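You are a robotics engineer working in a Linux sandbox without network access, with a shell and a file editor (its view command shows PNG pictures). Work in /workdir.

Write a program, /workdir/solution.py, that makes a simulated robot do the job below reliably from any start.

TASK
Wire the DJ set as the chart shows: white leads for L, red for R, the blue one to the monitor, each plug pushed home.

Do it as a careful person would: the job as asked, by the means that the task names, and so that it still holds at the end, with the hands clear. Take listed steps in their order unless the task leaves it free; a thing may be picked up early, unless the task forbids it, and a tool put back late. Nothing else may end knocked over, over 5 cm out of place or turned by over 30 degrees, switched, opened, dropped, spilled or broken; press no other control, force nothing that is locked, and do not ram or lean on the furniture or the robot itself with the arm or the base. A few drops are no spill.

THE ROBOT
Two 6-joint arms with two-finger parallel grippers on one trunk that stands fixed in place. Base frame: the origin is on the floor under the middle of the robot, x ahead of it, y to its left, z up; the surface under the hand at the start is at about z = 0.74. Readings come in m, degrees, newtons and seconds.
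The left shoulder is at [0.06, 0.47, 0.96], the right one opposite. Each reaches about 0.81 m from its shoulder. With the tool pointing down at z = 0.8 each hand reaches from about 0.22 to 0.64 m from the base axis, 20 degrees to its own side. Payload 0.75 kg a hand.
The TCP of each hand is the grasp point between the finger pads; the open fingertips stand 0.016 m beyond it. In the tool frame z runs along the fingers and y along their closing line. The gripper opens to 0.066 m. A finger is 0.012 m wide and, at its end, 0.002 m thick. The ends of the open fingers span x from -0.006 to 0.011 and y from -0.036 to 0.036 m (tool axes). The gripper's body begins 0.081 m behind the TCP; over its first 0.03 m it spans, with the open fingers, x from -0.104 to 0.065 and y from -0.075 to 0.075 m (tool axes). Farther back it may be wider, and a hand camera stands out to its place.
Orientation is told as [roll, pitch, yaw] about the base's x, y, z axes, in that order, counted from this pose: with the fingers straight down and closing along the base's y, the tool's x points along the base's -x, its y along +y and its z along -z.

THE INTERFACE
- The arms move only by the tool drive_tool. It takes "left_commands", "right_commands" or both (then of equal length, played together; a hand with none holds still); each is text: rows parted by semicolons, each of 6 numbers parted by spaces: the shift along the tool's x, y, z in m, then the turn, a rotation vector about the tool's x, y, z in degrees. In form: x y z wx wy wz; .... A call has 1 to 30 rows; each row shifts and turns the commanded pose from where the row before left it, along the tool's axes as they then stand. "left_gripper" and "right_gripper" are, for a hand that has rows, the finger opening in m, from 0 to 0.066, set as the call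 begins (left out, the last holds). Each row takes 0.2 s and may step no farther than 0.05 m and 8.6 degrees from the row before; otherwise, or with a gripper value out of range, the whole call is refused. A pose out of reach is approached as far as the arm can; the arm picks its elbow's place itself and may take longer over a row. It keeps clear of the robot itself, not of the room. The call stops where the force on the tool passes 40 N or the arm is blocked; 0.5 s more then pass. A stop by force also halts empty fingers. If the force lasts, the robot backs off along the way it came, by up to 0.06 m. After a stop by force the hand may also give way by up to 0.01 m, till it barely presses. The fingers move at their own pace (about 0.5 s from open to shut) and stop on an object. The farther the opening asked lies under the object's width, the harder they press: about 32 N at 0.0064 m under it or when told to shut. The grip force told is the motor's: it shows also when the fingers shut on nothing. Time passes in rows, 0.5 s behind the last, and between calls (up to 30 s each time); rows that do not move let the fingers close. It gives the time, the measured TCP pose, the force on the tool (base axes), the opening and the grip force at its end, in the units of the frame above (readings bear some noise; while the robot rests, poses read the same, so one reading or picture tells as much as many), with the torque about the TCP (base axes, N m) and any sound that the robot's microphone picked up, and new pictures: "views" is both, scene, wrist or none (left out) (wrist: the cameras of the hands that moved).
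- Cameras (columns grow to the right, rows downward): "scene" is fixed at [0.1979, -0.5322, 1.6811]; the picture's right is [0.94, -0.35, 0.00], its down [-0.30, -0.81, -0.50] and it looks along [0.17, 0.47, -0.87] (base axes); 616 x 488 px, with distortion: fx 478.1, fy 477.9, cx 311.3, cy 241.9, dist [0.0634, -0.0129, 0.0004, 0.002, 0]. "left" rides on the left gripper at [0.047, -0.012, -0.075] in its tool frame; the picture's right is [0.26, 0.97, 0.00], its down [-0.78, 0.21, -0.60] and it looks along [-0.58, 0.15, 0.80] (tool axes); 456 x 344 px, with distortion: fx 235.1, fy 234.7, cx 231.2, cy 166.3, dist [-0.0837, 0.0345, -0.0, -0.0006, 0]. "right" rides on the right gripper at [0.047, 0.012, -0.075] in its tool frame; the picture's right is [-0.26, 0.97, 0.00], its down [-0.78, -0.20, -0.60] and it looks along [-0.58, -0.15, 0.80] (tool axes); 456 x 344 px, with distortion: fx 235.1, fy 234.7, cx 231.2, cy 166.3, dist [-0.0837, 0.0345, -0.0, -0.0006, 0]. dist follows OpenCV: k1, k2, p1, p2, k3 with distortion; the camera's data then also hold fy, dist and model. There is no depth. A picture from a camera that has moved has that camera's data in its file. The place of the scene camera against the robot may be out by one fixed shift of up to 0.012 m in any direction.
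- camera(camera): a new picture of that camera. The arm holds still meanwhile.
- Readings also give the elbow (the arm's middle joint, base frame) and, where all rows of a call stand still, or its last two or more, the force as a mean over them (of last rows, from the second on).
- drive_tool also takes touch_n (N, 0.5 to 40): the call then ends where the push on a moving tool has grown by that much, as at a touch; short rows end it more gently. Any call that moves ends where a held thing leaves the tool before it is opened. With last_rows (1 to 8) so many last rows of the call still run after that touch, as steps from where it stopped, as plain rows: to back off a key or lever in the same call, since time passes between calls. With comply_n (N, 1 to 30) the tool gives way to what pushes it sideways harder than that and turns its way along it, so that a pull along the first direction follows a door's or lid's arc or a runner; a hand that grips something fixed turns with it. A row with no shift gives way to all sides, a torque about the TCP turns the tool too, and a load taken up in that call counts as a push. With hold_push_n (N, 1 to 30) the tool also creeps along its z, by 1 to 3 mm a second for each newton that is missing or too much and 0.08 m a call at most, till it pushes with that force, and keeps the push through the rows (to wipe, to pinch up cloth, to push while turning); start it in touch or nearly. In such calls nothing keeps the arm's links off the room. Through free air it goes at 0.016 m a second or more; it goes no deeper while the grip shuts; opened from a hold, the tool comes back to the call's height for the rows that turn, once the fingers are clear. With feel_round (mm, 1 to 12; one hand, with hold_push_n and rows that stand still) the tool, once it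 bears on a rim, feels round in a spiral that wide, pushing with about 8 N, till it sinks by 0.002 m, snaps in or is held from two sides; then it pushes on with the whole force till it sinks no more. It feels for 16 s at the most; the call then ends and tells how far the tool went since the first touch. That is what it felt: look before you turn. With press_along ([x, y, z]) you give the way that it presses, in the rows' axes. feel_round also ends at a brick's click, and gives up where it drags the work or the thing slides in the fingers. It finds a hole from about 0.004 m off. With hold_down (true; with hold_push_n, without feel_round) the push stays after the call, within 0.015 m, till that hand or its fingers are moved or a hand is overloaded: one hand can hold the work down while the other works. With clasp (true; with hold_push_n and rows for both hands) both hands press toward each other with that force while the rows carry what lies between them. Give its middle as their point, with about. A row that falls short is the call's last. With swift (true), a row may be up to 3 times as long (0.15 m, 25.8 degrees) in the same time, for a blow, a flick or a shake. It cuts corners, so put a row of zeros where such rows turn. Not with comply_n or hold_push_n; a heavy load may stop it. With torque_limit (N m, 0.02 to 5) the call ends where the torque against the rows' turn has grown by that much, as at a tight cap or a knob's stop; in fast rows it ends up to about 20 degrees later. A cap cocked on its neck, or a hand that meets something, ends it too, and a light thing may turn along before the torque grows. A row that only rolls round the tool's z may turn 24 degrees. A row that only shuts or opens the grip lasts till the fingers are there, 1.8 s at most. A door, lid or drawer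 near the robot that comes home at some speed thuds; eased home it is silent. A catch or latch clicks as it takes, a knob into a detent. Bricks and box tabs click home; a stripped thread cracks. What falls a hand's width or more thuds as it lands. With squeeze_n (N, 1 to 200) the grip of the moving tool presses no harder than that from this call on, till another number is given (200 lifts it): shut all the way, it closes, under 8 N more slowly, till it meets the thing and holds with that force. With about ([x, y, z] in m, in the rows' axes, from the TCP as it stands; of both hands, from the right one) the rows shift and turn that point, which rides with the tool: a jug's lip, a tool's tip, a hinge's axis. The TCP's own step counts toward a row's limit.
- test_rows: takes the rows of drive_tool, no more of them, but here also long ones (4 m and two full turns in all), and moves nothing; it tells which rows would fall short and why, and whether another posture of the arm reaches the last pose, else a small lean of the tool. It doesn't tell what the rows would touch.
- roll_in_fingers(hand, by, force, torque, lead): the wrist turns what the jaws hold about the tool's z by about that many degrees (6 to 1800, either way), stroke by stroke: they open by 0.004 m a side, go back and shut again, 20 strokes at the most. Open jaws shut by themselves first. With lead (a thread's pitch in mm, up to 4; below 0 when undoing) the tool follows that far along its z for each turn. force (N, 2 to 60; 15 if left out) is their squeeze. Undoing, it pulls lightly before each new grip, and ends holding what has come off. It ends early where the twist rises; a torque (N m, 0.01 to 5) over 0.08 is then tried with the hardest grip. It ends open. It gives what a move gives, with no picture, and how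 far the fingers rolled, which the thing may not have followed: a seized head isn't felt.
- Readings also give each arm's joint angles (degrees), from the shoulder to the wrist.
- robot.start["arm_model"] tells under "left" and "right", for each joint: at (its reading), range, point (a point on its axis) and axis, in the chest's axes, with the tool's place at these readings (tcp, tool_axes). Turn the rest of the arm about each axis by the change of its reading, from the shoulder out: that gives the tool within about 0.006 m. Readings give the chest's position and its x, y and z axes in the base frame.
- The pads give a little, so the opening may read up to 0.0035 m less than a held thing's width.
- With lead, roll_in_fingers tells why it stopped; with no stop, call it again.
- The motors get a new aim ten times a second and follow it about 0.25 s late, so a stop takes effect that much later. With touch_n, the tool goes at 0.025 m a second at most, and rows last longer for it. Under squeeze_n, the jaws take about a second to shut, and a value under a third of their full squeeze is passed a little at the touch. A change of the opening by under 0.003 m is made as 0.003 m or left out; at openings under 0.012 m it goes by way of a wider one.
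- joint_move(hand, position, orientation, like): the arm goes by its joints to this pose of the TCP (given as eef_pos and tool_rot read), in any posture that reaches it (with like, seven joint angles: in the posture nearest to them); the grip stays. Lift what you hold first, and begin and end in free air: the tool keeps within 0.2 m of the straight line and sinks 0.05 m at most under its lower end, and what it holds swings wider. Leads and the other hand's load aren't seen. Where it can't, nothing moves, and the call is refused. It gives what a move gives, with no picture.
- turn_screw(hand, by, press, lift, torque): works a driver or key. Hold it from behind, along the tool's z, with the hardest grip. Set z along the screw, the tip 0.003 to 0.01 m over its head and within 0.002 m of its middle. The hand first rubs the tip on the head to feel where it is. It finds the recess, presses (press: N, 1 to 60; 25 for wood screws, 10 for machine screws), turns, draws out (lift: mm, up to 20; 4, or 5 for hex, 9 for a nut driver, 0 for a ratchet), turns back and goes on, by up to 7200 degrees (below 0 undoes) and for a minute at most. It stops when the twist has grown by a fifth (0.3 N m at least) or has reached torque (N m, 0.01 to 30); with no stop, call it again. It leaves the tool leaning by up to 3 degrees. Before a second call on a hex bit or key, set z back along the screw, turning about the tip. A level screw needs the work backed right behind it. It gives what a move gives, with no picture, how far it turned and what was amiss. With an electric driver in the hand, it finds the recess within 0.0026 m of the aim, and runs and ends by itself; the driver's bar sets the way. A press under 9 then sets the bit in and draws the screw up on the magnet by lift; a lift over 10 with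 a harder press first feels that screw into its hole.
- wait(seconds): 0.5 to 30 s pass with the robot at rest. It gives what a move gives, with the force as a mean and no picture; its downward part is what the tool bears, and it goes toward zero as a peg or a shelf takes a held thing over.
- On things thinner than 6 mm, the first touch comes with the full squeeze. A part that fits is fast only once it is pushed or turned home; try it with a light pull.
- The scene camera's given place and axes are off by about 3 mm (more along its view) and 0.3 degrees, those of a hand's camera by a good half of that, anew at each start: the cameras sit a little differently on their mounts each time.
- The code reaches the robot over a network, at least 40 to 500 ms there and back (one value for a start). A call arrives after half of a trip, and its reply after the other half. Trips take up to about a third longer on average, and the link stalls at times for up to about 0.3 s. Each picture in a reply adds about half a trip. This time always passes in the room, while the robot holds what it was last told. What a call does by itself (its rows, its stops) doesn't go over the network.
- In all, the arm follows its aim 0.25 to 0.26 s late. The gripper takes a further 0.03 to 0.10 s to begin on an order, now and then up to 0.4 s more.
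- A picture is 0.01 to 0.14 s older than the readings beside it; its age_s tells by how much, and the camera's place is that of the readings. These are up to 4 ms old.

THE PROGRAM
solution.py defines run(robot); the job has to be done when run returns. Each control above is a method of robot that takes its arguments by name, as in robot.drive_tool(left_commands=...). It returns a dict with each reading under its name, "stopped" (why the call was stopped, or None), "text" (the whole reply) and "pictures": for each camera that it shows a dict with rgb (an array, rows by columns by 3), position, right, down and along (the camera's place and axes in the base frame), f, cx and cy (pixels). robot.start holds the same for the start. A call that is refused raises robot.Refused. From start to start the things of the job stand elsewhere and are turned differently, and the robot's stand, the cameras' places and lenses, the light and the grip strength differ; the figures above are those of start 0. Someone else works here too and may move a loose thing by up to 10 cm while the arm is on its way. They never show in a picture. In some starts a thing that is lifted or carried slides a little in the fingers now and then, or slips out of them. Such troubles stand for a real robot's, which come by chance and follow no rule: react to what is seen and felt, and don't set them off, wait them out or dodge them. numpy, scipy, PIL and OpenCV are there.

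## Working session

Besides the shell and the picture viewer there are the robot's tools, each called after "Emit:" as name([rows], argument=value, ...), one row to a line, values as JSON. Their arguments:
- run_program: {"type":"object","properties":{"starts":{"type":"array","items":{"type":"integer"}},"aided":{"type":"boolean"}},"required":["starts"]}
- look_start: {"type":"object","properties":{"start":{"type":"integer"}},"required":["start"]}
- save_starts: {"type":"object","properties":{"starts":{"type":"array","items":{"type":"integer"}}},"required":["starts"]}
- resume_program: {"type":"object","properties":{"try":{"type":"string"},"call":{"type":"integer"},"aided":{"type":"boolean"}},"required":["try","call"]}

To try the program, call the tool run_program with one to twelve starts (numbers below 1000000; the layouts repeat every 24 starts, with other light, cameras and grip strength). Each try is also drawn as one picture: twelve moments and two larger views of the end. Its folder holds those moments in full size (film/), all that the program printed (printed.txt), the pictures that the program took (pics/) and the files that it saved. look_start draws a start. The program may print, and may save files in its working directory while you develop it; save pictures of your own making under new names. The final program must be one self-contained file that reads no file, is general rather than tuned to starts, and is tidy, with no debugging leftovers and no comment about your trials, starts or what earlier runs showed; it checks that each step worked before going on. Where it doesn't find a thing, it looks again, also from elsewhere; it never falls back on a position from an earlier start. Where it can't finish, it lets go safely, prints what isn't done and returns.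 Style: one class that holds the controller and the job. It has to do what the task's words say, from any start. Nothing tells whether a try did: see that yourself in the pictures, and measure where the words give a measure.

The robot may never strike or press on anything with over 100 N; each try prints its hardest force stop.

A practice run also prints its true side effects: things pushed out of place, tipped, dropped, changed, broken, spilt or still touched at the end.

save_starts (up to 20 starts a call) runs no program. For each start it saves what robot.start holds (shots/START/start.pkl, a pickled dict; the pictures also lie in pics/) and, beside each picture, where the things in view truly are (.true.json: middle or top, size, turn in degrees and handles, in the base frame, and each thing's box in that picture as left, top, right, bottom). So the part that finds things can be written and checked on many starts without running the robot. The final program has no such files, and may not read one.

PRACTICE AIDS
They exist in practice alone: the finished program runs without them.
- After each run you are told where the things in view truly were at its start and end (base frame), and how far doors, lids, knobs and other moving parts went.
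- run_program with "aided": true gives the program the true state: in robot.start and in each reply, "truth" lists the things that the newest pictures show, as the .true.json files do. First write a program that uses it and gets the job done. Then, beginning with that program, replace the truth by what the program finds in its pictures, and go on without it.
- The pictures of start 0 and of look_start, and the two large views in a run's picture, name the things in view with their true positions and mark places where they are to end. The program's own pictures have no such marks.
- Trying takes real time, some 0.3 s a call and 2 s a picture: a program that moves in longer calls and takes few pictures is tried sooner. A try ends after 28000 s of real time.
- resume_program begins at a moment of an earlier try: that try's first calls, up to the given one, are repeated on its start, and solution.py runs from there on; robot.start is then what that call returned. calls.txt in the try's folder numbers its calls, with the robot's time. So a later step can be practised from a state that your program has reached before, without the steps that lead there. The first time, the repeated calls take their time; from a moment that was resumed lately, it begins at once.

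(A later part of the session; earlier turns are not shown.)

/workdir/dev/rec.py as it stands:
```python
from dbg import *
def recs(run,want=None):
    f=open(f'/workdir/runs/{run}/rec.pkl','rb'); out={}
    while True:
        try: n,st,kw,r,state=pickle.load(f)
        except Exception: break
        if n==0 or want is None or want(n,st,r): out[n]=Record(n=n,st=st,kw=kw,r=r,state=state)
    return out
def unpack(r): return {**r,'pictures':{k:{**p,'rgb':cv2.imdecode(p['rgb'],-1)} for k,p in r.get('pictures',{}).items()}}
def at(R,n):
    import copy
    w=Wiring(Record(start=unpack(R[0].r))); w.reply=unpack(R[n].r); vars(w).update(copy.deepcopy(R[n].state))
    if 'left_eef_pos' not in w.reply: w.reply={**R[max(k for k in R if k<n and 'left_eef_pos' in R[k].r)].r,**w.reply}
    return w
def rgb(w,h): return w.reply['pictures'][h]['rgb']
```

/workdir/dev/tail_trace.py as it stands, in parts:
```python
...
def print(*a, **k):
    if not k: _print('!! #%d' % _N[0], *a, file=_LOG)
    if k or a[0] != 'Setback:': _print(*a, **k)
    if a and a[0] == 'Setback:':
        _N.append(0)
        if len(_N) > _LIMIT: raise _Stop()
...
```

```bash
cd /workdir/src; cat 60_insert.py 70_job.py; cat ../dev/tail_trace.py
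```

```text
    # ---- Plugging in ----

    def at_socket(self, held, name, gap, roll):
        """The tool's pose that holds a plug on a socket's axis, with this gap between tip and face."""
        mouth, inward = self.socket(name)
        return self.holding(held, mouth - inward * (gap + PIN_TIP), heading_of(inward), roll)

    def plan_push(self, side, held, name):
        """The easiest roll for pushing a held plug home."""
        options = [Record(roll=roll * DEG, cost=abs(roll) / 160,
                          poses=[self.at_socket(held, name, gap, roll * DEG) for gap in (HOME, 0.025)])
                   for roll in range(-35, 36, 7)]
        state, self.state[name] = self.state[name], "empty"
        best = self.easiest(side, options, 0.02)
        self.state[name] = state
        return best

    @staticmethod
    def usual_hold(tilt, along=GRIP_AT):
        """How a plug lies in fingers that have this tilt to it."""
        axis = np.array([-np.cos(tilt), 0.0, np.sin(tilt)])
        return Record(centre=PAD - axis * along, axis=axis)

    def tip_offset(self, side, name):
        """The gap between the held plug's tip and a socket's face, and the tip's miss of its axis."""
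        (centre, axis), (mouth, inward) = self.in_hand(side), self.socket(name)
        offset = centre + axis * PIN_TIP - mouth
        return -offset @ inward, offset - inward * (offset @ inward)

    def line_up(self, side, name):
        """Bring the held plug's tip before a socket, by sight; the roll that was chosen.

        The first looks are from a little aside, so that the ring shows between the fingers.
        """
        held, device = self.arms[side].held, self.devices[SOCKETS[name].device]
        place, rotation = self.at_socket(held, name, 0.07, self.plan_push(side, held, name).roll)
        self.travel(side, place + rotation @ Y * -0.011 * OUTWARD[side], rotation, look=True)
        views = [self.view(side)]
        self.measure_held(views[0])
        if not (self.search(name, views, 0.016, [device.heading]) and self.refine(name, views)):
            device.lost = True
            raise RuntimeError("the socket %s is not seen" % name)
        plan = self.plan_push(side, held, name)
        if plan.ease < -1.85:
            raise RuntimeError("this grip does not reach %s" % name)
        for gap, aside in ((0.03, 0.007), (0.012, 0.0)):
            place, rotation = self.at_socket(held, name, gap, plan.roll)
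            place = place + rotation @ (np.cross(Y, held.axis) * 0.7 - Y * OUTWARD[side]) * aside
            self.move({side: [(place - level(device.heading) * 0.008, rotation), (place, rotation)]}, 0.008, look=True)
            views.append(self.view(side))
            self.measure_held(views[-1])
            if not self.refine(name, views):
                raise RuntimeError("the socket %s was lost from sight" % name)
        return plan.roll

    def push(self, side, name, roll, force):
        """Push along a socket's axis: each joint is bent by just the share of the force that it bears."""
        arm, inward = self.arms[side], self.socket(name)[1]
        place, rotation = self.at_socket(arm.held, name, self.tip_offset(side, name)[0] - 0.004, roll)
        q, load = self.solve(side, place, rotation), force * (inward - 0.03 * Z)
        jacobian = self.forward(side, q + arm.offset, True)
        bend = jacobian.T @ np.r_[load, np.cross(rotation @ arm.held.centre, load)] / STIFFNESS
        sliding = np.clip(np.linalg.solve(jacobian, np.r_[inward, 0, 0, 0]) / 0.5, -1, 1)
        sag, play = self.slack(side, q)
        command = q + sag + play * sliding + bend
        self.send({side: [(arm.command + command) / 2, command, command]})

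    def press(self, side, name, roll, goal, force, most):
        """Push on, harder when the plug sticks; the force that got its gap under goal, or None."""
        gap = self.tip_offset(side, name)[0]
        while gap > goal:
            if force > most or self.snapped or self.reply["stopped"] or self.reply[side + "_opening"] < 0.002:
                return None
            self.push(side, name, roll, force)
            before, gap = gap, self.tip_offset(side, name)[0]
            force += 4 * (before - gap < 0.0015)
        return force

    def ease_off(self, side, **options):
        q = self.joints(side)
        self.send({side: list(np.linspace(self.arms[side].command, q + self.slack(side, q)[0], 3)[1:])}, **options)

    def enter(self, side, name, roll):
        """Put the pin into the hole before it; False if it only meets the face.

        Pictures tell directions better than distances, so a touch corrects the socket's distance.
        """
        arm, device = self.arms[side], self.devices[SOCKETS[name].device]
        held, inward, nearer = arm.held, level(device.heading), HALO[SOCKETS[name].colour]
        self.snapped = False
        for aside, up in ((0, 0.5), (0, 0.5), (0, 2.5), (0, -1.5), (2, 0.5), (-2, 0.5)):
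            (place, rotation), aim = self.pose(side), (np.cross(Z, inward) * aside + Z * up) / 1000
            sight = self.socket(name)[0] - place - rotation @ arm.mount[0]
            device.centre += aim - sight * nearer / (sight @ inward)
            for gaps in ([0.005], [0.012, 0.005], [0.012, 0.005]):
                self.move({side: [self.at_socket(held, name, gap, roll) for gap in gaps]}, 0.003)
                if norm(self.tip_offset(side, name)[1]) < 0.001:
                    break
            self.feel(side, [self.at_socket(held, name, -0.003, roll)], 0.002)
            self.press(side, name, roll, -0.009, 0, 4)
            stall = self.tip_offset(side, name)[0]
            if stall < -0.003 and self.press(side, name, roll, max(stall - 0.004, -0.014), 4,
                                             16 if stall < -0.007 else 12):
                return True
            place, rotation = self.pose(side)
            device.centre -= aim
            self.move({side: [self.at_socket(held, name, max(stall, 0) + 0.012, roll)]}, 0.005, look=True)
            view = self.view(side)
            self.measure_held(view)
            self.refine(name, [view])
            tip = place + rotation @ (held.centre + held.axis * PIN_TIP)
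            nearer = np.clip((self.socket(name)[0] - tip) @ inward + 0.001, -0.003, 0.005)
        return False

    def push_home(self, side, name, roll):
        """Push the held plug until it snaps or slides in the fingers, and follow a device that gives way."""
        held, device = self.arms[side].held, self.devices[SOCKETS[name].device]
        stood, lay, force = device.centre.copy(), held.centre, 4
        for _ in range(8):
            force = self.press(side, name, roll, HOME - 0.004, force, 32)
            self.ease_off(side, look=True)
            if not self.measure_held(self.view(side)):
                break
            beyond = HOME - self.tip_offset(side, name)[0]
            if beyond > 0.003:
                device.centre += level(device.heading) * (beyond + 0.004 * (not self.snapped))
            if self.snapped or force is None or norm(held.centre - lay) > 0.008 or norm(device.centre - stood) > 0.05:
                break
        device.lost |= norm(device.centre - stood) > 0.005

    def plug_in(self, side, name):
        """Plug the held plug into a socket and let go of it."""
        for _ in range(2):
            roll = self.line_up(side, name)
            if self.enter(side, name, roll):
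                self.push_home(side, name, roll)
                if self.snapped or self.tip_offset(side, name)[0] < -0.015 or self.reply[side + "_opening"] < 0.01:
                    self.state[name] = "home" if self.snapped else "in"
                    return self.release(side)
                self.move({side: [self.at_socket(self.arms[side].held, name, 0.03, roll)]}, 0.005)
                break
        self.devices[SOCKETS[name].device].lost = True
        raise RuntimeError("the pin did not go into %s" % name)

    # ---- Checking ----

    def inspect(self, name, view):
        """The gap of the plug that a view shows in a socket, or None; notes where its device has got to."""
        (mouth, inward), colour, plug = self.socket(name), SOCKETS[name].colour, None
        for aside, out in itertools.product((0, -0.007, 0.007, -0.014, 0.014), np.arange(-2, 5) * 0.005):
            if not plug or plug.share < 0.85:
                fit = self.fit_plug(view, colour, mouth + np.cross(Z, inward) * aside - inward * (BODY_HALF + out),
                                    inward, Z, (0.005, 0.003, 0.0007, 8 * DEG, 2 * DEG), bare=False, shaded=True)
                plug = fit if not plug or fit.share > plug.share + 0.03 else plug
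        if plug.share < 0.6:
            return None
        self.hide_plug(view, plug.centre, plug.axis, False)
        ring = max((self.fit_ring([view], colour, plug.centre + plug.axis * (BODY_HALF + out), heading_of(plug.axis),
                                  (0.01, 0.01, 0.001, 0.001)) for out in np.arange(5) * 0.005), key=lambda r: r.share)
        if ring.share < 0.5:
            return None
        device = self.devices[SOCKETS[name].device]
        if abs(ring.heading - device.heading) > 5 * DEG and SOCKETS[name].device != "mixer":
            device.heading = ring.heading
        device.centre += ring.centre - self.socket(name)[0]
        lines = np.column_stack([plug.axis, unit(view.place - ring.centre)])
        return np.linalg.lstsq(lines, ring.centre - plug.centre, rcond=None)[0][0] - PIN_TIP

    def check(self, name):
        """Look how a plug sits in its socket, and push it home from behind unless it is."""
        self.checks[name] += 1
        plug = self.plugs[name]
        holds = [self.usual_hold(degrees * DEG, SHOVE_AT) for degrees in (20, 28, 36)]
        plan, held = max(((self.plan_push(side, held, name), held) for held in holds for side in SIDES),
                         key=lambda pair: pair[0].ease)
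        side, inward, gap, views = plan.side, self.socket(name)[1], None, []
        for back, aside, up in ((0.015, 0.0, 0.04), (0.0, 0.012, 0.07), (0.04, -0.012, 0.04)):
            place, rotation = self.at_socket(held, name, HOME + back, plan.roll)
            self.travel(side, place + np.cross(Z, inward) * aside + Z * up, rotation, opening=0.05, look=True)
            views.append(self.view(side))
            gap = self.inspect(name, self.view(side))
            if gap is not None:
                break
        if gap is None and len(self.search(name, views, 0.02, [heading_of(inward)])) > 1:
            self.state[name], plug.seen = "empty", False
            plug.centre, plug.axis = np.r_[(self.socket(name)[0] - inward * 0.05)[:2], TABLE + BODY_RADIUS], inward
            raise RuntimeError("the plug has come out of %s" % name)
        if self.state[name] == "home" and (gap is None or gap < HOME + 0.003):
            self.state[name] = "checked"
            return
        gap = HOME + 0.012 if gap is None else gap
        place, rotation = self.at_socket(held, name, gap, plan.roll)
        self.move({side: [(place + Z * 0.03, rotation)]}, 0.015, opening=0.024)
        self.feel(side, [(place + Z * 0.01, rotation), (place, rotation)], 0.005)
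        self.grip(side, 0.0)
        self.arms[side].held, held.plug, self.snapped = held, plug, False
        self.press(side, name, plan.roll, HOME - 0.016, 0, 30)
        self.ease_off(side)
        self.state[name] = "home" if self.snapped or gap < HOME + 0.002 else "in"
        self.release(side)

    # ---- The job ----

    def prepare(self):
        """Calibrate the arms, find the devices and the plugs and choose a socket for each plug."""
        views = self.tour(CALIBRATION_TOUR)
        for stations in SURVEYS:
            self.overview = self.tour(stations)
            views += self.overview
            if self.calibrate(views):
                self.note(views)
                self.find_devices(views)
                if not all(plug.seen for plug in self.loose()):
                    self.survey(True)
                for colour in COLOURS:
                    self.pair_up(colour)
                return True
        raise RuntimeError("the row of devices was not found")

    def plan(self, plug, name):
        """The arm and tilt with which a plug is most easily both taken and pushed home."""
        plans = []
        for side, degrees in itertools.product(SIDES, (12, 18, 24, 30, 36)):
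            grasp = self.plan_grasp(side, plug, [degrees * DEG], 20)
            if grasp.ease > 0:
                grasp.ease = min(grasp.ease, self.plan_push(side, self.usual_hold(grasp.tilt), name).ease)
                grasp.ease *= 1 - abs(degrees - 22) / 80 if grasp.ease > 0 else 1
            plans.append(grasp)
        return max(plans, key=lambda plan: plan.ease)

    def to_draw(self, plug):
        """Whether this is the outer plug of a loose lead that has yet to be drawn out to its side."""
        socket, middle = SOCKETS[plug.socket], self.devices["mixer"].centre[1]
        return (socket.device != "mixer" and self.state[MATE[plug.socket]] == "empty" and plug.tries < 4
                and (plug.centre[1] - middle) * np.sign(socket.along) < (0.38 if plug.laid else 0.47))

    def urgency(self, plug):
        """Leads are drawn out from the nearest on, the mixer is wired from the farthest, the rest from the nearest."""
        if self.to_draw(plug):
            return 3 - plug.centre[0]
        inner = SOCKETS[plug.socket].device == "mixer"
        return (1 + plug.centre[0] if inner else 1 - plug.centre[0]) - 0.4 * (plug.tries // 3)

    def take(self, plug, liked=None):
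        """Pick a plug up in any way, with the liked arm if that can; the arm's side."""
        grasps = [self.plan_grasp(side, plug, np.array([0, 10, 20, 30, 40]) * DEG, 35) for side in SIDES]
        grasp = max(grasps, key=lambda g: g.ease + (g.side == liked))
        if grasp.ease < -1.9:
            raise RuntimeError("a %s plug is out of reach" % plug.colour)
        self.pick(grasp.side, plug, grasp.tilt, 35)
        return grasp.side

    def draw_out(self, plug):
        """Draw a lead along its line by its outer plug, as far as suits taking the other plug to the mixer."""
        mate, middle = self.plugs[MATE[plug.socket]], self.devices["mixer"].centre[1]
        outward = np.sign(SOCKETS[plug.socket].along)
        line = Y * outward if mate.centre is None else unit(plug.centre - mate.centre + Y * outward * 0.2)

        def end(reach):
            return plug.centre + line * (middle + outward * reach - plug.centre[1]) / line[1]

        def worth(reach):
            follower = Record(centre=end(reach) - line * LEAD_SPAN, axis=-line)
            return np.clip(self.plan(follower, mate.socket).ease, -0.2, 0.6) + reach

        aim = end(max((0.55, 0.5, 0.45), key=worth)), line
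        self.lay_down(self.take(plug, "left" if outward > 0 else "right"), aim)

    def connect(self, plug):
        """Take a plug to its socket or, if that is awkward from where it lies, to a better place."""
        plan = self.plan(plug, plug.socket)
        if plan.ease < (0 if plug.laid else 0.4):
            return self.lay_down(self.take(plug))
        self.pick(plan.side, plug, plan.tilt, 20)
        if self.plan_push(plan.side, self.arms[plan.side].held, plug.socket).ease < -1.8:
            return self.lay_down(plan.side)
        self.plug_in(plan.side, plug.socket)

    def next_plug(self, loose):
        """Look round and return the most urgent of these plugs that is seen."""
        self.find_devices([])
        for thorough in (False, True):
            if thorough or any(plug.tries for plug in self.plugs.values()):
                self.survey(thorough)
            if any(plug.seen for plug in loose):
                return max((plug for plug in loose if plug.seen), key=self.urgency)
        for plug in loose:
            plug.tries += 4
        raise RuntimeError("no plug is found to go on with")

    def step(self):
        """Do the next piece of the job; False if none is left."""
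        unsure = [name for name, state in self.state.items() if state in ("in", "home") and self.checks[name] < 4]
        urgent = [name for name in unsure if self.state[name] == "in"]
        loose = [plug for plug in self.loose() if plug.tries < 12]
        if urgent or unsure and not loose:
            self.check((urgent or unsure)[0])
        elif loose:
            plug = self.next_plug(loose)
            action = self.draw_out if self.to_draw(plug) else self.connect
            plug.tries += 1
            action(plug)
        return bool(unsure or loose)

    def let_go(self):
        """Lay down whatever is held, or note where it fell, and steady an arm that was stopped."""
        for side, arm in self.arms.items():
            if arm.held and self.reply[side + "_opening"] < 0.004:
                centre, axis = self.in_hand(side)
                plug, arm.held = arm.held.plug, None
                plug.centre, plug.axis, plug.seen = np.r_[centre[:2], TABLE + BODY_RADIUS], axis, False
            if arm.adrift:
                place, rotation = self.pose(side)
                if place[2] < 0.86:
                    self.move({side: [(place + Z * 0.04 - X * 0.02, rotation)]}, 0.012)
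                self.anchor(side)
            if arm.held:
                self.lay_down(side)

    def withdraw(self):
        self.tour(SURVEYS[0][:1])
        return True

    def attempt(self, action):
        """The result of an action begun with free hands, or None after a setback."""
        try:
            self.let_go()
            return action()
        except (RuntimeError, self.robot.Refused) as setback:
            print("Setback:", setback)
            return None

    def wire(self):
        """Do the job, take the hands away and print what isn't done."""
        if self.attempt(self.prepare) or self.attempt(self.prepare):
            for _ in range(120):
                if self.attempt(self.step) is False:
                    break
        if not any(self.attempt(self.withdraw) for _ in range(3)):
            for side in SIDES:
                self.grip(side, 0.03)
        undone = [name for name, state in self.state.items() if state not in ("home", "checked")]
        print("Not done: " + ", ".join(undone) if undone else "All plugs are home.")


def run(robot):
    Wiring(robot).wire()


# ======== development tracer (not part of the program) ========
import copy, inspect as _inspect, pickle, time, traceback, os
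_LOG = open('log.txt', 'w', buffering=1); _REC = open('rec.pkl', 'wb'); _W = [None]; _N = [0]
np.set_printoptions(suppress=True, linewidth=250, precision=1)
def _say(*a): print(*a, file=_LOG)
def _mm(v): return np.round(np.asarray(v, float) * 1000, 1)
def _light(w):
    return copy.deepcopy(dict(arms=w.arms, devices=w.devices, state=w.state, plugs=w.plugs, checks=w.checks))
def _pack(r):
    r = dict(r); r['pictures'] = {k: {**p, 'rgb': cv2.imencode('.png', p['rgb'], [cv2.IMWRITE_PNG_COMPRESSION, 1])[1]} for k, p in r.get('pictures', {}).items()}
    return r
class _Proxy:
    def __init__(s, robot):
        s._r = robot; s.start = robot.start; s.Refused = robot.Refused
        pickle.dump((0, 'start', None, _pack(robot.start), None), _REC)
    def __getattr__(s, name):
        def call(**kw):
            st = [f.function for f in _inspect.stack(0)[1:] if f.function in vars(Wiring) and f.function not in ('send', 'wire', 'connect', 'attempt', 'step', 'next_plug', 'plug_in', 'press')][::-1]
            r = getattr(s._r, name)(**kw); _N[0] += 1
            hs = [h for h in SIDES if h + '_commands' in kw] or [kw.get('hand', kw.get('camera', 'left'))]
            _say(f"#{_N[0]} t{r.get('clock')} {'>'.join(st)}", *[f"{h[0]}{_mm(r[h+'_eef_pos'])} F{np.round(r[h+'_wrist_force']).astype(int)} o{r[h+'_opening']*1000:.1f}" for h in hs if h + '_eef_pos' in r],
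                 'PIC' * bool(r.get('pictures')), 'HEARD ' + str(r['heard']) if r.get('heard') else '', 'STOP ' + r['stopped'][:170] if r.get('stopped') else '',
                 *[l[:200] for l in r['text'].split('\n') if (':' not in l[:45] or 'short' in l and 'stopped' not in l) and 'joints allow' not in l])
            pickle.dump((_N[0], '>'.join(st), kw, _pack(r), _light(_W[0])), _REC); _REC.flush()
            return r
        return call
def _wrap(name, after):
    f = getattr(Wiring, name)
    def g(self, *a, **k):
        out = f(self, *a, **k)
        try: after(self, out, *a, **k)
        except Exception: _say('trace error', name, traceback.format_exc(limit=1))
        return out
    setattr(Wiring, name, g)
def _moved(w, out, goals, *a, **k):
    for h, poses in goals.items():
        p, R = w.pose(h); e = p - poses[-1][0]; r = turn_of(R @ poses[-1][1].T) / DEG
        if norm(e) > .004 or norm(r) > 1.5 or os.environ.get('ALLERR'): _say('     err', h[0], _mm(e), r, 'sag', w.arms[h].sag / DEG, 'play', w.arms[h].play / DEG)
_wrap('move', _moved)
_wrap('calibrate', lambda w, o, v: _say('  CAL', o, *[w.arms[h].offset / DEG for h in SIDES], *[_mm(w.arms[h].mount_shift) for h in SIDES], _mm(w.devices['mixer'].centre) if w.devices else ''))
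_AB = dict(zip(SOCKETS, 'MON aL aR 1L 1R BOO mL mR 2L 2R bL bR pL pR'.split()))
def _pl(p): return _AB[p.socket] + (f":{p.centre[0]*1000:.0f},{p.centre[1]*1000:.0f},{heading_of(p.axis)/DEG:.0f}" if p.centre is not None else '') + '?' * (not p.seen)
_wrap('note', lambda w, o, v, c=COLOURS: _say('  NOTE', ' '.join(_pl(p) for p in w.loose() if p.colour in c)))
_wrap('prepare', lambda w, o: _say('== PAIRS', ' '.join(_pl(p) for p in w.loose()), 'mixer', _mm(w.devices['mixer'].centre)))
_wrap('next_plug', lambda w, p, l: _say('== NEXT #%d' % _N[0], _pl(p), 'draw' if w.to_draw(p) else 'ease %.2f' % w.plan(p, p.socket).ease, 'missing', *[_pl(q) for q in l if not q.seen]))
_wrap('follow', lambda w, o, p: _say('== LAID', _pl(p), 'mate', _pl(w.plugs[MATE[p.socket]])))
_wrap('free_spot', lambda w, o, *a: _say('  spot', _mm(o[:2]), o[2]))
def _held(w, o, v):
    h = w.arms[v.side].held; _say('  held', o, _mm(h.centre), 'tilt %.1f yaw %.1f' % (np.arctan2(h.axis[2], -h.axis[0]) / DEG, h.axis[1] / DEG), 'tip', _mm(h.centre + h.axis * PIN_TIP), 'share %.2f' % max(_S[-16:])); _S.clear()
_wrap('measure_held', _held)
_W.append(0); _W.append(0)
_S = []
def _fp(w, o, *a, **k):
    if k.get('shaded'): _S.append(o.share)
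_wrap('fit_plug', _fp)
def _fr(w, o, *a, **k): _W[2] = o.share
_wrap('fit_ring', _fr)
_wrap('refine', lambda w, o, n, v, *a: _say('  ring', n, o, _mm(w.socket(n)[0]), '%.1f' % (heading_of(w.socket(n)[1]) / DEG), 'share %.2f' % _W[2], len(v)))
def _tip(w, o, side, name, *a):
    if w.arms[side].held:
        g, m = w.tip_offset(side, name); _say('  tip gap', _mm(g), 'miss', _mm(m), *(['force', str(a[1])] if len(a) > 1 else ['->', o]))
for _n in ('line_up', 'enter', 'push', 'push_home'): _wrap(_n, _tip)
_wrap('plug_in', lambda w, o, s, n: _say('== RESULT', n, w.state[n], 'device', _mm(w.devices[SOCKETS[n].device].centre)))
_wrap('locate', lambda w, o, n, v: _say('  locate', n, o, _mm(w.socket(n)[0]), '%.0f' % (heading_of(w.socket(n)[1]) / DEG)))
_wrap('inspect', lambda w, o, n, v: _say('== INSPECT', n, w.state[n], 'gap', None if o is None else _mm(o)))
_print = print
def print(*a, **k):
    if not k: _print('!! #%d' % _N[0], *a, file=_LOG)
    if k or a[0] != 'Setback:': _print(*a, **k)
    if a and a[0] == 'Setback:':
        _N.append(0)
        if len(_N) > _LIMIT: raise _Stop()
class _Stop(BaseException): pass
_LIMIT = 10
def run(robot):
    w = _W[0] = Wiring(_Proxy(robot))
    try: w.wire()
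    except _Stop: _print('stopped', sum(v in ('home', 'checked') for v in w.state.values()), 'home')
    except Exception:
        _say(traceback.format_exc()); raise
    _say('== END', w.state)
    try: w.let_go(); w.tour(SURVEYS[0])
    except Exception: pass
```

```bash
cd /workdir; ls; ls dev; ls runs 2>/dev/null | tail; ls shots | head -30; cat dev/top.py; cat dev/ov.py
```

```text
dev
pics
runs
shots
solution.py
src
src_old
start0
v
F0.pkl
F1.pkl
F12.pkl
F18.pkl
__pycache__
a1.py
a10.py
a11.py
a2.py
a3.py
a4.py
a5.py
a6.py
a7.py
a8.py
a9.py
al.npy
al.py
ba0.py
build.py
cal11.pkl
cal12.pkl
cal16.pkl
cal18.pkl
cal19.pkl
cal2.pkl
cal23.pkl
cal3.pkl
cal6.pkl
cal8.pkl
core.py
core_old.py
dbg.py
e1.py
ed.py
feat0.py
fm.py
hold_data.py
holds.pkl
hv.py
ins.py
kin.py
lag.npy
lg.py
lib.py
m1.py
mont.py
ov.py
pairs.py
plot.py
rec.py
src_013
src_014
t1.py
t10.py
t11.py
t12.py
t13.py
t14.py
t15.py
t16.py
t17.py
t18.py
t19.py
t2.py
t20.py
t3.py
t4.py
t5.py
t6.py
t7.py
t8.py
t9.py
tail_survey.py
tail_trace.py
top.py
truths.pkl
x.py
xlib.py
ylib.py
014_start5
015_start0
015_start11
015_start12
015_start18
015_start2
015_start23
015_start3
015_start5
016_start23
0
1
10
11
12
13
14
15
16
17
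18
19
2
20
21
22
23
3
4
5
6
7
8
9
# orthophoto of a survey: top.py RUN:n  (n = last call of a survey; 0 = the last one)
from rec import *
import sys
def ortho(run,n,res=.0016):
    R=recs(run,lambda k,st,r: r.get('pictures') and 'tour' in st and (not n or n-25<k<=n))
    ns=sorted(R)[-3:]; w=at(R,ns[-1]); m=w.devices['mixer'].centre
    g=lattice(np.arange(m[0]+.05,m[0]-.37,-res),np.arange(m[1]+.66,m[1]-.66,-res),[TABLE+.004])[:,:,0]
    acc=np.zeros(g.shape,np.float32); best=np.zeros(g.shape[:2])
    for k in ns:
        w=at(R,k)
        for h in w.reply['pictures']:
            v=w.view(h); u=w.project(v,g); im=cv2.remap(rgb(w,h),u,None,cv2.INTER_LINEAR).astype(np.float32)
            wt=(w.sample(v,g)[...,SEEN]>.99)*unit(v.place-g)[...,2]; s=wt>best; acc[s]=im[s]; best[s]=wt[s]
    im=(255*np.clip(acc/np.percentile(acc,99.5),0,1)**.7).astype(np.uint8)[...,::-1].copy()
    cv2.putText(im,f'{run} #{ns[-1]}',(5,im.shape[0]-6),0,.5,(0,255,255)); return im
if __name__=='__main__':
    ims=[ortho(a.split(':')[0],int(n)) for a in sys.argv[1:] for n in (a.split(':')[1].split(',') if ':' in a else [0])]
    s=ims[0].shape[1::-1]; sheet([cv2.resize(i,s) for i in ims],'a.png',2 if len(ims)>1 else 1,False)
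import sys,re,glob
short=[('Setback: ',''),('the fingers did not get a ','misgrip '),(' plug is not where it was',' moved'),(' plug alone',''),('the pin did not go into','no entry'),('the socket ',''),(' plug slipped out of the',' slipped')]
for run in sys.argv[1:]:
  for d in sorted(glob.glob(f'/workdir/runs/{run}'+'*'*('_' not in run))):
    out=[]
    for l in open(d+'/log.txt'):
        l=l.rstrip()
        if l.startswith('== NEXT'):
            m=re.match(r'== NEXT #(\d+) (\w+):(\S+) (draw|ease \S+) missing(.*)',l)
            cur='#%s %s:%s %s%s'%(m[1],m[2],m[3],m[4].replace('ease ','e'),' miss['+' '.join(x.split(':')[0] for x in m[5].split())+']' if m[5].strip() else '')
            out.append([cur,m[2]+('^' if m[4]=='draw' else ''),False])
        elif l.startswith('== LAID') and out and '^' not in out[-1][1]: out[-1][1]+='~'; out[-1][0]+=' laid '+l.split()[2].split(':')[1]
        elif l.startswith('== RESULT') and ' in device' in l: out[-1][0]+=' | IN'; out[-1][2]=True
        elif l.startswith('== INSPECT'):
            g=l.split()[-1]
            if g=='None' or float(g)>-27 or ' in gap' in l: out.append([l[11:],'',True])
        elif l.startswith('!!') and out:
            for a,b in short: l=l.replace(a,b)
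            out[-1][0]+=' | '+l[3:90]; out[-1][2]=True
        elif 'STOP' in l and out: out[-1][0]+=' | STOP '+' '.join(l.split()[0:3:2])+' '+(re.search(r'\d+ N',l.split('STOP')[1]) or ['blk'])[0]; out[-1][2]=True
    print('--',d.split('/')[-1],' '.join(o[1] for o in out if o[1]))
    for o in out:
        if o[2]: print('   ',o[0])
```

View /workdir/start0/pics/000_scene.png

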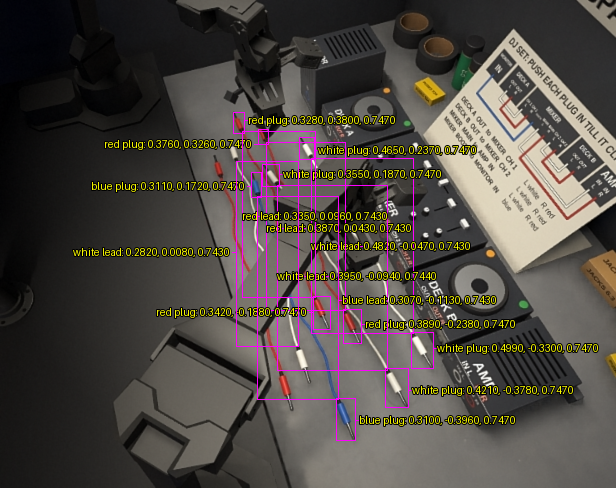

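```bash
cd /workdir/dev; python3 ov.py 015; OMP_NUM_THREADS=1 python3 top.py 015_start0:10,0 015_start2:10,0 015_start3:10,0 015_start12:10,0
```

```text
-- 015_start0 bR^ bL^ MON^ aR^ aL^ pR^ pL^ mL 1L~ mR~ mR 1L 1R BOO 2L 2R MON bR aR bL aL pR pL
    #203 1L:340,-138,-69 e0.64 | STOP #224 push_home>push 43 N | IN
    CH 1 L in gap -20.9
    DECK A OUT L home gap None
    DECK A OUT L home gap None
    DECK A OUT L home gap None
    DECK A OUT R home gap None
    DECK A OUT R home gap None
    DECK A OUT R home gap None | #616 All plugs are home.
-- 015_start11 bR^ bL^ aL^ MON^ aR^ pR^ pL^ mR mL~ 1L 1R mL BOO 2L 2R aL bR bL~ MON pR aR bL~ pL bL~ pL bL~ bL~ pL pL pL
    #260 2L:278,-36,92 e0.95 | IN
    CH 2 L in gap -29.3
    #395 bL:294,-569,-90 e0.93 | #402 DECK B OUT L is not seen laid 400,-233,0?
    #491 bL:406,-258,-4 e0.91 | #567 no entry DECK B OUT L laid 420,-208,0?
    #575 pL:413,-480,-71 e0.86 | IN
    AMP IN L in gap None | #621 the plug has come out of AMP IN L
    #638 bL:428,-220,1 e0.92 miss[pL] | #712 no entry DECK B OUT L | STOP #715 let_go>lay_down>release>grip 50 N laid 320,-358,0?
    #720 pL:478,-430,-39 e0.34 | IN
    AMP IN L in gap None | #761 the plug has come out of AMP IN L
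    #764 bL:306,-398,-47 e0.93 | #771 DECK B OUT L is not seen laid 420,-258,0?
    #779 bL:423,-261,1 e0.88 | #855 no entry DECK B OUT L laid 420,-208,0?
    #863 pL:462,-426,-40 e0.86 | IN
    AMP IN L in gap None | #888 the plug has come out of AMP IN L
    #891 pL:459,-449,-37 e0.77 | #900 misgrip white
    #903 pL:457,-446,-40 e0.85 | #905 a white moved
-- 015_start12 bL^ bR^ bR^ bR^ MON^ aR^ pR^ aL^ mL 1L mR mR mR 2R 2R 2R 1R BOO pR^ 2L~ 2L mR MON bL aR aL pR pL
    #31 bR:210,-95,92 draw | STOP #37 draw_out>take>pick>lift>move blk | #37 a slipped right hand
    #42 bR:207,-97,96 draw | STOP #50 draw_out>take>pick>lift>move blk | #50 a slipped right hand
    #233 mR:436,197,87 e-1.85 miss[bL pL] | #234 a red moved
    #238 mR:437,196,86 e-1.94 miss[bL pL] | #239 a red moved
    #243 mR:437,196,87 e-1.87 miss[bL pL] | #244 a red moved
    #248 2R:425,174,84 e-2.10 miss[bL pL] | #248 a red plug is out of reach
    #251 2R:439,178,84 e-2.38 miss[bL] | #251 a red plug is out of reach
    #255 2R:424,173,83 e-1.96 miss[bL] | #255 a red plug is out of reach
    #348 2L:238,-162,100 e0.77 miss[2R bL] | #392 this grip does not reach CH 2 L laid 299,-49,0?
    #651 pL:475,363,23 e-2.48 miss[2R] | #651 a white plug is out of reach
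-- 015_start18 bR^ bL^ MON^ aL^ aR^ pR^ pL^ mL 1L 1L 1L mR mR mR 1R~ 1R BOO 2L 2R 1L~ mR mR mR~ 1L bR aL~ aL bL MON~
    #141 1L:480,59,-65 e0.97 | #142 a white moved
    #153 1L:481,59,-69 e0.97 | #154 a white moved
    #158 1L:478,63,-71 e0.97 | #167 misgrip white
    #171 mR:470,118,86 e0.69 | #172 a red moved
    #176 mR:469,120,85 e0.73 | #177 a red moved
    #180 mR:469,120,-86 e0.87 | #181 a red moved
    #362 mR:468,125,92 e0.66 | #371 misgrip red
    #374 mR:486,119,85 e0.64 | #382 misgrip red
    #462 aL:291,616,163 e0.95 | #512 this grip does not reach DECK A OUT L laid 378,369,0?
    #525 aL:288,374,126 e0.88 | STOP #572 push_home>push 40 N | IN
    DECK A OUT L in gap -17.5
    #629 MON:343,631,99 e0.64 | #681 this grip does not reach MONITOR IN laid 498,444,0?
-- 015_start2 bR^ bL^ aL^ MON^ aR^ pL^ pR^ mL~ mR mL~ mL~ 1L pL^ 1R BOO 2L 2R mL~ mL bR bL aR MON MON aL pR pL MON
    #111 mL:488,-38,69 e0.77 | #161 MAIN L is not seen laid 377,-103,0?
    #199 mL:377,-99,4 e0.93 | #207 MAIN L is not seen laid 415,-25,0?
    #215 mL:412,-8,36 e0.93 | #222 MAIN L is not seen laid 396,48,0?
    #392 mL:397,-28,82 e0.93 | #399 MAIN L is not seen laid 355,-50,0?
    #530 MON:329,458,84 e0.64 | #539 misgrip blue
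    #542 MON:329,445,79 e0.64 | STOP #548 pick>grip 52 N | #551 misgrip blue
    #678 MON:304,433,76 e0.64 | #752 All plugs are home.
-- 015_start23 bR^ bL^ MON^ aR^ pR^ pL^ mL mR aL^ 1L~ 1L 1R BOO 2L 2R bR bL~ MON aR pR pL~ pL~ bL aL pL~ bL~ pL~
    #62 pR:467,-11,-89 draw | STOP #75 draw_out>lay_down>release>move 61 N | #75 stopped in row 3 (right hand): the force on the tool passed its limit at 61 N (the 
    #181 1L:412,195,-86 e0.95 | #228 this grip does not reach CH 1 L laid 432,319,0?
    #235 1L:425,290,-35 e0.75 | STOP #291 push_home>push 40 N | IN
    CH 1 L in gap -20.6
    #397 2R:273,167,87 e0.68 | STOP #416 push_home>push 40 N | IN
    CH 2 R in gap -19.6
    #468 bL:310,-356,-95 e0.87 | #519 this grip does not reach DECK B OUT L laid 474,-56,0?
    #611 pL:484,-239,-70 e0.42 | #657 this grip does not reach AMP IN L laid 394,-206,0?
    #676 pL:407,-241,-54 e0.97 | #683 AMP IN L is not seen laid 354,-231,0?
    #693 bL:409,-105,-35 e0.87 | #695 a white moved
    #732 pL:361,-246,-46 e0.97 | #739 AMP IN L is not seen laid 414,-206,0?
    #749 bL:412,-108,-39 e0.87 | #756 DECK B OUT L is not seen laid 454,-56,0?
    #769 pL:415,-218,-10 e0.97 | #776 AMP IN L is not seen | STOP #777 let_go>lay_down>travel>move 47 N | #777 stopped in row 6 (right hand): the force on the tool passed its limit at 47 N (the laid 354,-231,0?
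-- 015_start3 bR^ MON^ bL^ aR^ aL^ pL^ pR^ mR mL 1L 2L~ 2L 1R BOO 2R bR MON bL aR pR pL aL pR pR pR pR pR pR pR pR pR
    #269 1R:348,45,-95 e0.97 | STOP #290 push_home>push blk | IN
    CH 1 R in gap -18.7
    #313 BOO:299,70,-89 e0.95 | IN
    BOOTH in gap -27.2
    #503 pR:398,-414,-78 e0.93 | IN
    AMP IN R in gap None
    AMP IN R in gap None | #545 the plug has come out of AMP IN R
    #620 pR:516,-367,-1 e0.15 | #621 a red moved
    #626 pR:516,-367,-2 e0.13 | #627 a red moved
    #632 pR:516,-366,-1 e0.18 | #633 a red moved
    #638 pR:516,-367,-2 e0.11 | #639 a red moved
    #644 pR:517,-366,-1 e0.16 | #645 a red moved
    #650 pR:516,-367,-2 e0.12 | #651 a red moved
    #656 pR:516,-366,1 e0.25 | #657 a red moved
    #662 pR:517,-367,0 e0.22 | #663 a red moved
    #668 pR:516,-367,-2 e0.12 | #669 a red moved
-- 015_start5 bL^ bR^ MON^ aL^ pR^ aR^ pL^ mL~ mL mR~ mR 1L 1R BOO 2L 2R bL bR MON aL pR aR pL pL pL pL pL pL pL pL
    #38 MON:316,421,89 draw | STOP #42 draw_out>take>pick>grip 41 N
    #104 mL:458,164,87 e0.84 | #154 this grip does not reach MAIN L laid 416,119,0?
    #195 mR:388,65,93 e0.84 | STOP #212 push_home>push 40 N | #214 no entry MAIN R laid 435,-5,0?
    #615 pL:465,-371,-58 e-2.29 | #615 a white plug is out of reach
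    #618 pL:465,-371,-58 e-2.28 | #618 a white plug is out of reach
    #621 pL:465,-371,-57 e-2.29 | #621 a white plug is out of reach
    #624 pL:465,-371,-58 e-2.28 | #624 a white plug is out of reach
    #627 pL:465,-371,-57 e-2.29 | #627 a white plug is out of reach
    #630 pL:465,-371,-57 e-2.28 | #630 a white plug is out of reach
    #633 pL:465,-371,-58 e-2.27 | #633 a white plug is out of reach
    #636 pL:465,-371,-58 e-2.31 | #636 a white plug is out of reachTraceback (most recent call last):
  File "/workdir/dev/top.py", line 17, in <module>
    ims=[ortho(a.split(':')[0],int(n)) for a in sys.argv[1:] for n in (a.split(':')[1].split(',') if ':' in a else [0])]
         ~~~~~^^^^^^^^^^^^^^^^^^^^^^^^
  File "/workdir/dev/top.py", line 6, in ortho
    ns=sorted(R)[-3:]; w=at(R,ns[-1]); m=w.devices['mixer'].centre
                                         ~~~~~~~~~^^^^^^^^^
KeyError: 'mixer'
```

View /workdir/v/a.png

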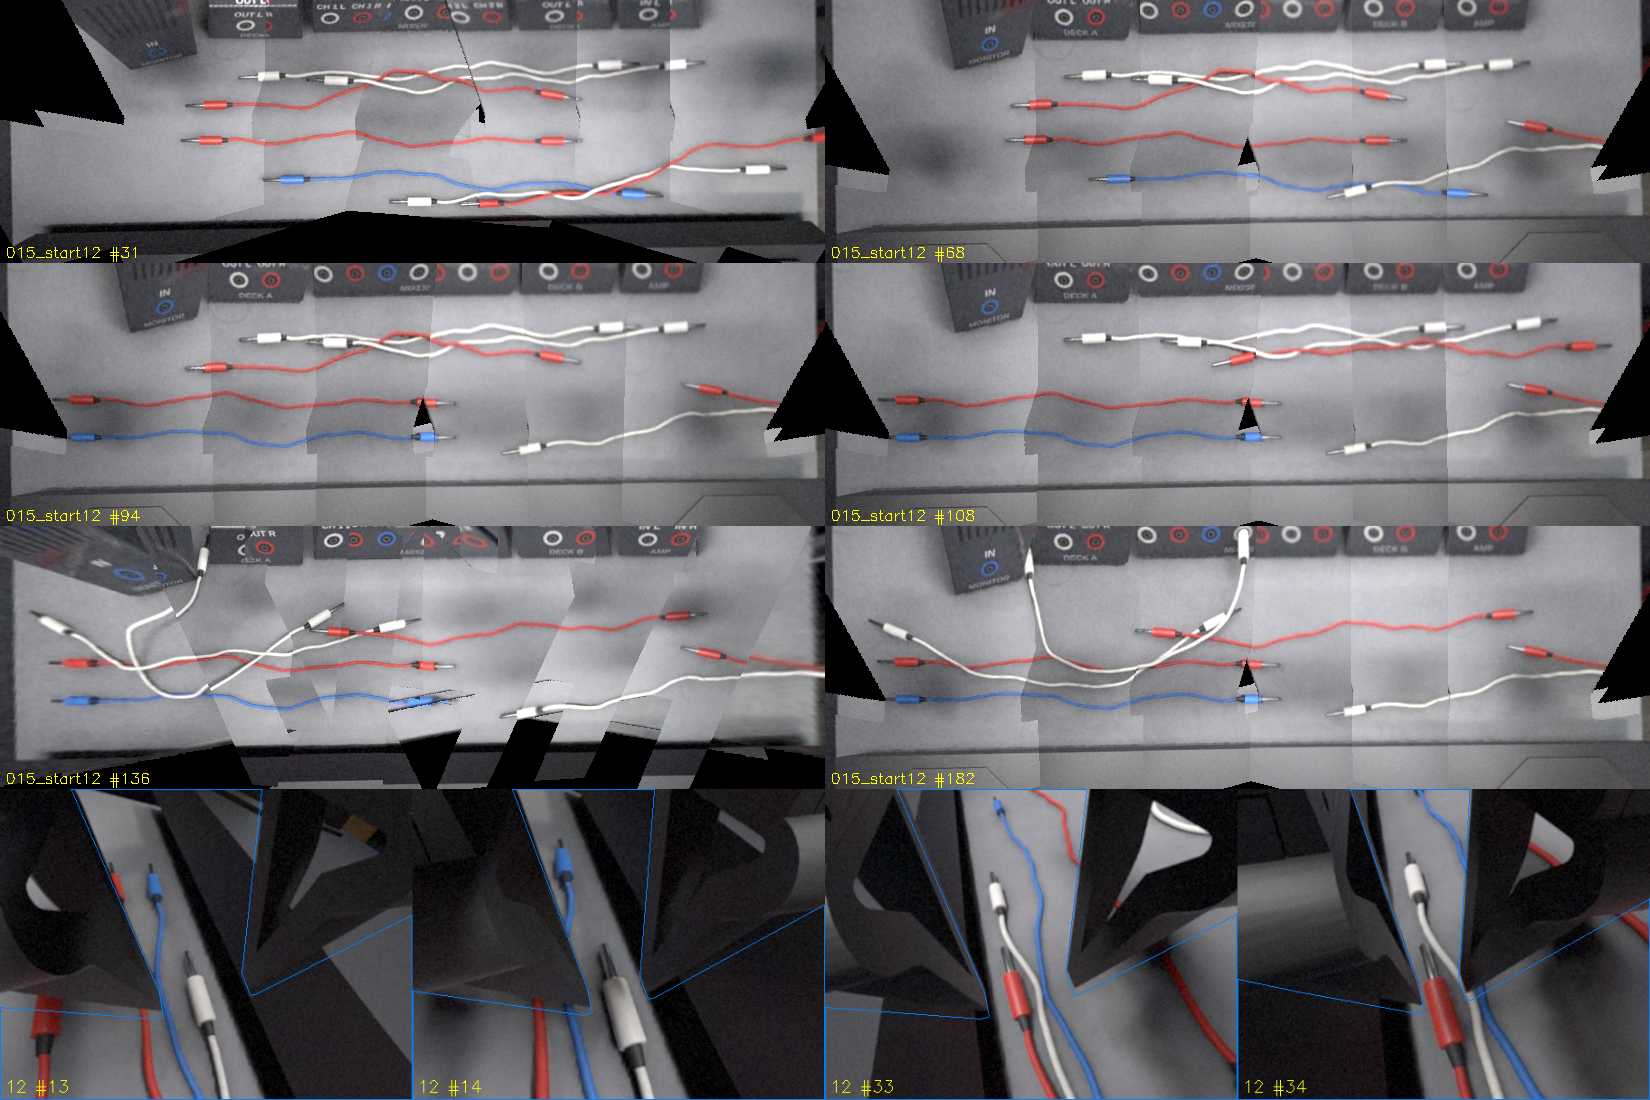

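```bash
cd /workdir/dev; cat > drag.py <<'E'
# plugs that moved although they were not the ones handled: drag.py RUN
import sys,re,glob
import numpy as np
M=dict(MON='BOO',aL='1L',aR='1R',bL='2L',bR='2R',pL='mL',pR='mR'); M.update({v:k for k,v in M.items()})
for d in sorted(glob.glob(f'/workdir/runs/{sys.argv[1]}*')):
    pos={}; last=None; cur=None; out=[]
    for l in open(d+'/log.txt'):
        if l.startswith('  NOTE') or l.startswith('== PAIRS'):
            for n,x,y,h,q in re.findall(r'(\w+):(-?\d+),(-?\d+),(-?\d+)(\??)',l): pos[n]=(int(x),int(y),int(h),q)
        m=re.match(r'== NEXT #(\d+) (\w+):\S+ (draw)?',l)
        if m:
            if last:
                mv=[f"{n}({pos[n][0]-p[0]},{pos[n][1]-p[1]},{(pos[n][2]-p[2]+180)%360-180}){pos[n][3]}" for n,p in last.items() if n not in (cur[1],M[cur[1]]) and np.hypot(pos[n][0]-p[0],pos[n][1]-p[1])>int(sys.argv[2])]
                if mv: out.append(f"#{cur[0]} {cur[1]}{'^' if cur[2] else ''}: "+' '.join(mv))
            last=dict(pos); cur=m.groups()
    print('--',d.split('/')[-1],' | '.join(out))
E
python3 drag.py 015 45; grep -h "== PAIRS" ../runs/015*/log.txt; cat rec.py | head -40
```

```text
-- 015_start0 #54 aR^: MON(-54,126,-2) BOO(-13,133,11) | #144 1L: pL(-13,56,10) | #156 mR: pL(5,-46,14)
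-- 015_start11 #863 pL: bL(13,-48,-13)
-- 015_start12 #11 bL^: 2R(119,-846,-175) bR(-56,224,177) | #55 bR^: 2L(17,-179,16) | #95 pR^: aL(2,-46,0) | #109 aL^: mL(-27,-81,-152) mR(-16,125,-16) pR(-10,125,4) | #182 1L: mR(74,56,3) 2R(108,812,165) pR(-4,46,1) | #248 2R: pL(111,-9,84) | #258 1R: pL(-126,8,-82)
-- 015_start18 #77 pR^: 1L(-21,-86,-2) aL(14,-65,9) | #350 1L: pL(-17,84,9) | #385 mR: pL(-31,88,-4) | #399 1L: pL(-19,141,-28)
-- 015_start2 #67 aR^: MON(-89,128,-7) BOO(-1,118,10) | #230 1L: mL(46,56,13) | #258 pL^: aL(-4,-91,2)
-- 015_start23 #62 pR^: 1L(-110,-220,-39) | #139 mR: aL(-28,-292,5) | #168 aL^: pL(-20,59,3) pR(-60,106,31) | #611 pL: bL(-77,-5,-32)
-- 015_start3 
-- 015_start5 #414 bL: bR(-43,107,19)
== PAIRS MON:310,161,85 aL:358,177,102 aR:330,369,91 1L:420,-370,-87 1R:341,-180,-88 BOO:309,-388,-89 mL:466,226,93 mR:377,314,91 2L:290,282,88 2R:241,246,88 bL:271,-268,-92 bR:223,-303,-92 pL:498,-322,-86 pR:388,-230,-88 mixer [523.7 -31.3 784. ]
== PAIRS MON:324,269,89 aL:317,145,120 aR:382,321,93 1L:465,-373,-93 1R:411,-227,-88 BOO:304,-277,-95 mL:439,249,93 mR:496,195,77 2L:301,368,88 2R:251,306,87 bL:272,-179,-85 bR:227,-243,-92 pL:495,-296,-85 pR:405,-343,-98 mixer [522.3 -34.  783.6]
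== PAIRS MON:248,215,90 aL:406,148,85 aR:311,348,90 1L:430,-397,-86 1R:310,-200,-89 BOO:226,-328,-92 mL:413,256,93 mR:367,340,92 2L:213,350,92 2R:197,219,93 bL:212,-192,-92 bR:266,-319,-85 pL:430,-293,-87 pR:384,-199,-100 mixer [484.3  24.1 783.9]
== PAIRS MON:365,279,97 aL:385,294,121 aR:453,463,86 1L:526,-207,-101 1R:456,-81,-82 BOO:413,-268,-85 mL:533,411,92 mR:492,408,89 2L:324,372,91 2R:277,288,90 bL:335,-177,-89 bR:279,-262,-90 pL:550,-138,-90 pR:475,-140,-90 mixer [582.3 118.6 785.1]
== PAIRS MON:390,196,62 aL:365,212,85 aR:407,371,84 1L:371,-333,-91 1R:345,-169,-91 BOO:316,-341,-89 mL:488,112,78 mR:434,275,94 2L:308,329,84 2R:228,214,92 bL:257,-217,-95 bR:246,-334,-88 pL:433,-425,-87 pR:477,-269,-95 mixer [520.8 -25.6 783. ]
== PAIRS MON:360,342,91 aL:545,311,81 aR:396,421,91 1L:418,-225,-102 1R:409,-129,-88 BOO:364,-208,-89 mL:500,371,55 mR:437,539,93 2L:333,460,88 2R:283,341,88 bL:314,-90,-92 bR:262,-209,-92 pL:511,-144,-89 pR:469,-10,-90 mixer [578.2 169.1 783.1]
== PAIRS MON:298,425,90 aL:403,244,85 aR:382,461,85 1L:407,-304,-87 1R:345,-84,-88 BOO:300,-123,-89 mL:473,211,87 mR:497,369,91 2L:389,354,85 2R:222,401,91 bL:353,-191,-92 bR:227,-148,-89 pL:459,-336,-91 pR:496,-179,-90 mixer [525.   69.5 784. ]
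== PAIRS MON:316,422,89 aL:361,262,84 aR:457,405,91 1L:388,-280,-92 1R:333,-116,-92 BOO:306,-127,-91 mL:466,309,83 mR:408,372,86 2L:274,423,88 2R:238,199,95 bL:223,-114,-114 bR:288,-345,-87 pL:459,-238,-89 pR:413,-170,-89 mixer [521.9  69.5 783.6]
from dbg import *
def recs(run,want=None):
    f=open(f'/workdir/runs/{run}/rec.pkl','rb'); out={}
    while True:
        try: n,st,kw,r,state=pickle.load(f)
        except Exception: break
        if n==0 or want is None or want(n,st,r): out[n]=Record(n=n,st=st,kw=kw,r=r,state=state)
    return out
def unpack(r): return {**r,'pictures':{k:{**p,'rgb':cv2.imdecode(p['rgb'],-1)} for k,p in r.get('pictures',{}).items()}}
def at(R,n):
    import copy
    w=Wiring(Record(start=unpack(R[0].r))); w.reply=unpack(R[n].r); vars(w).update(copy.deepcopy(R[n].state))
    if 'left_eef_pos' not in w.reply: w.reply={**R[max(k for k in R if k<n and 'left_eef_pos' in R[k].r)].r,**w.reply}
    return w
def rgb(w,h): return w.reply['pictures'][h]['rgb']
```

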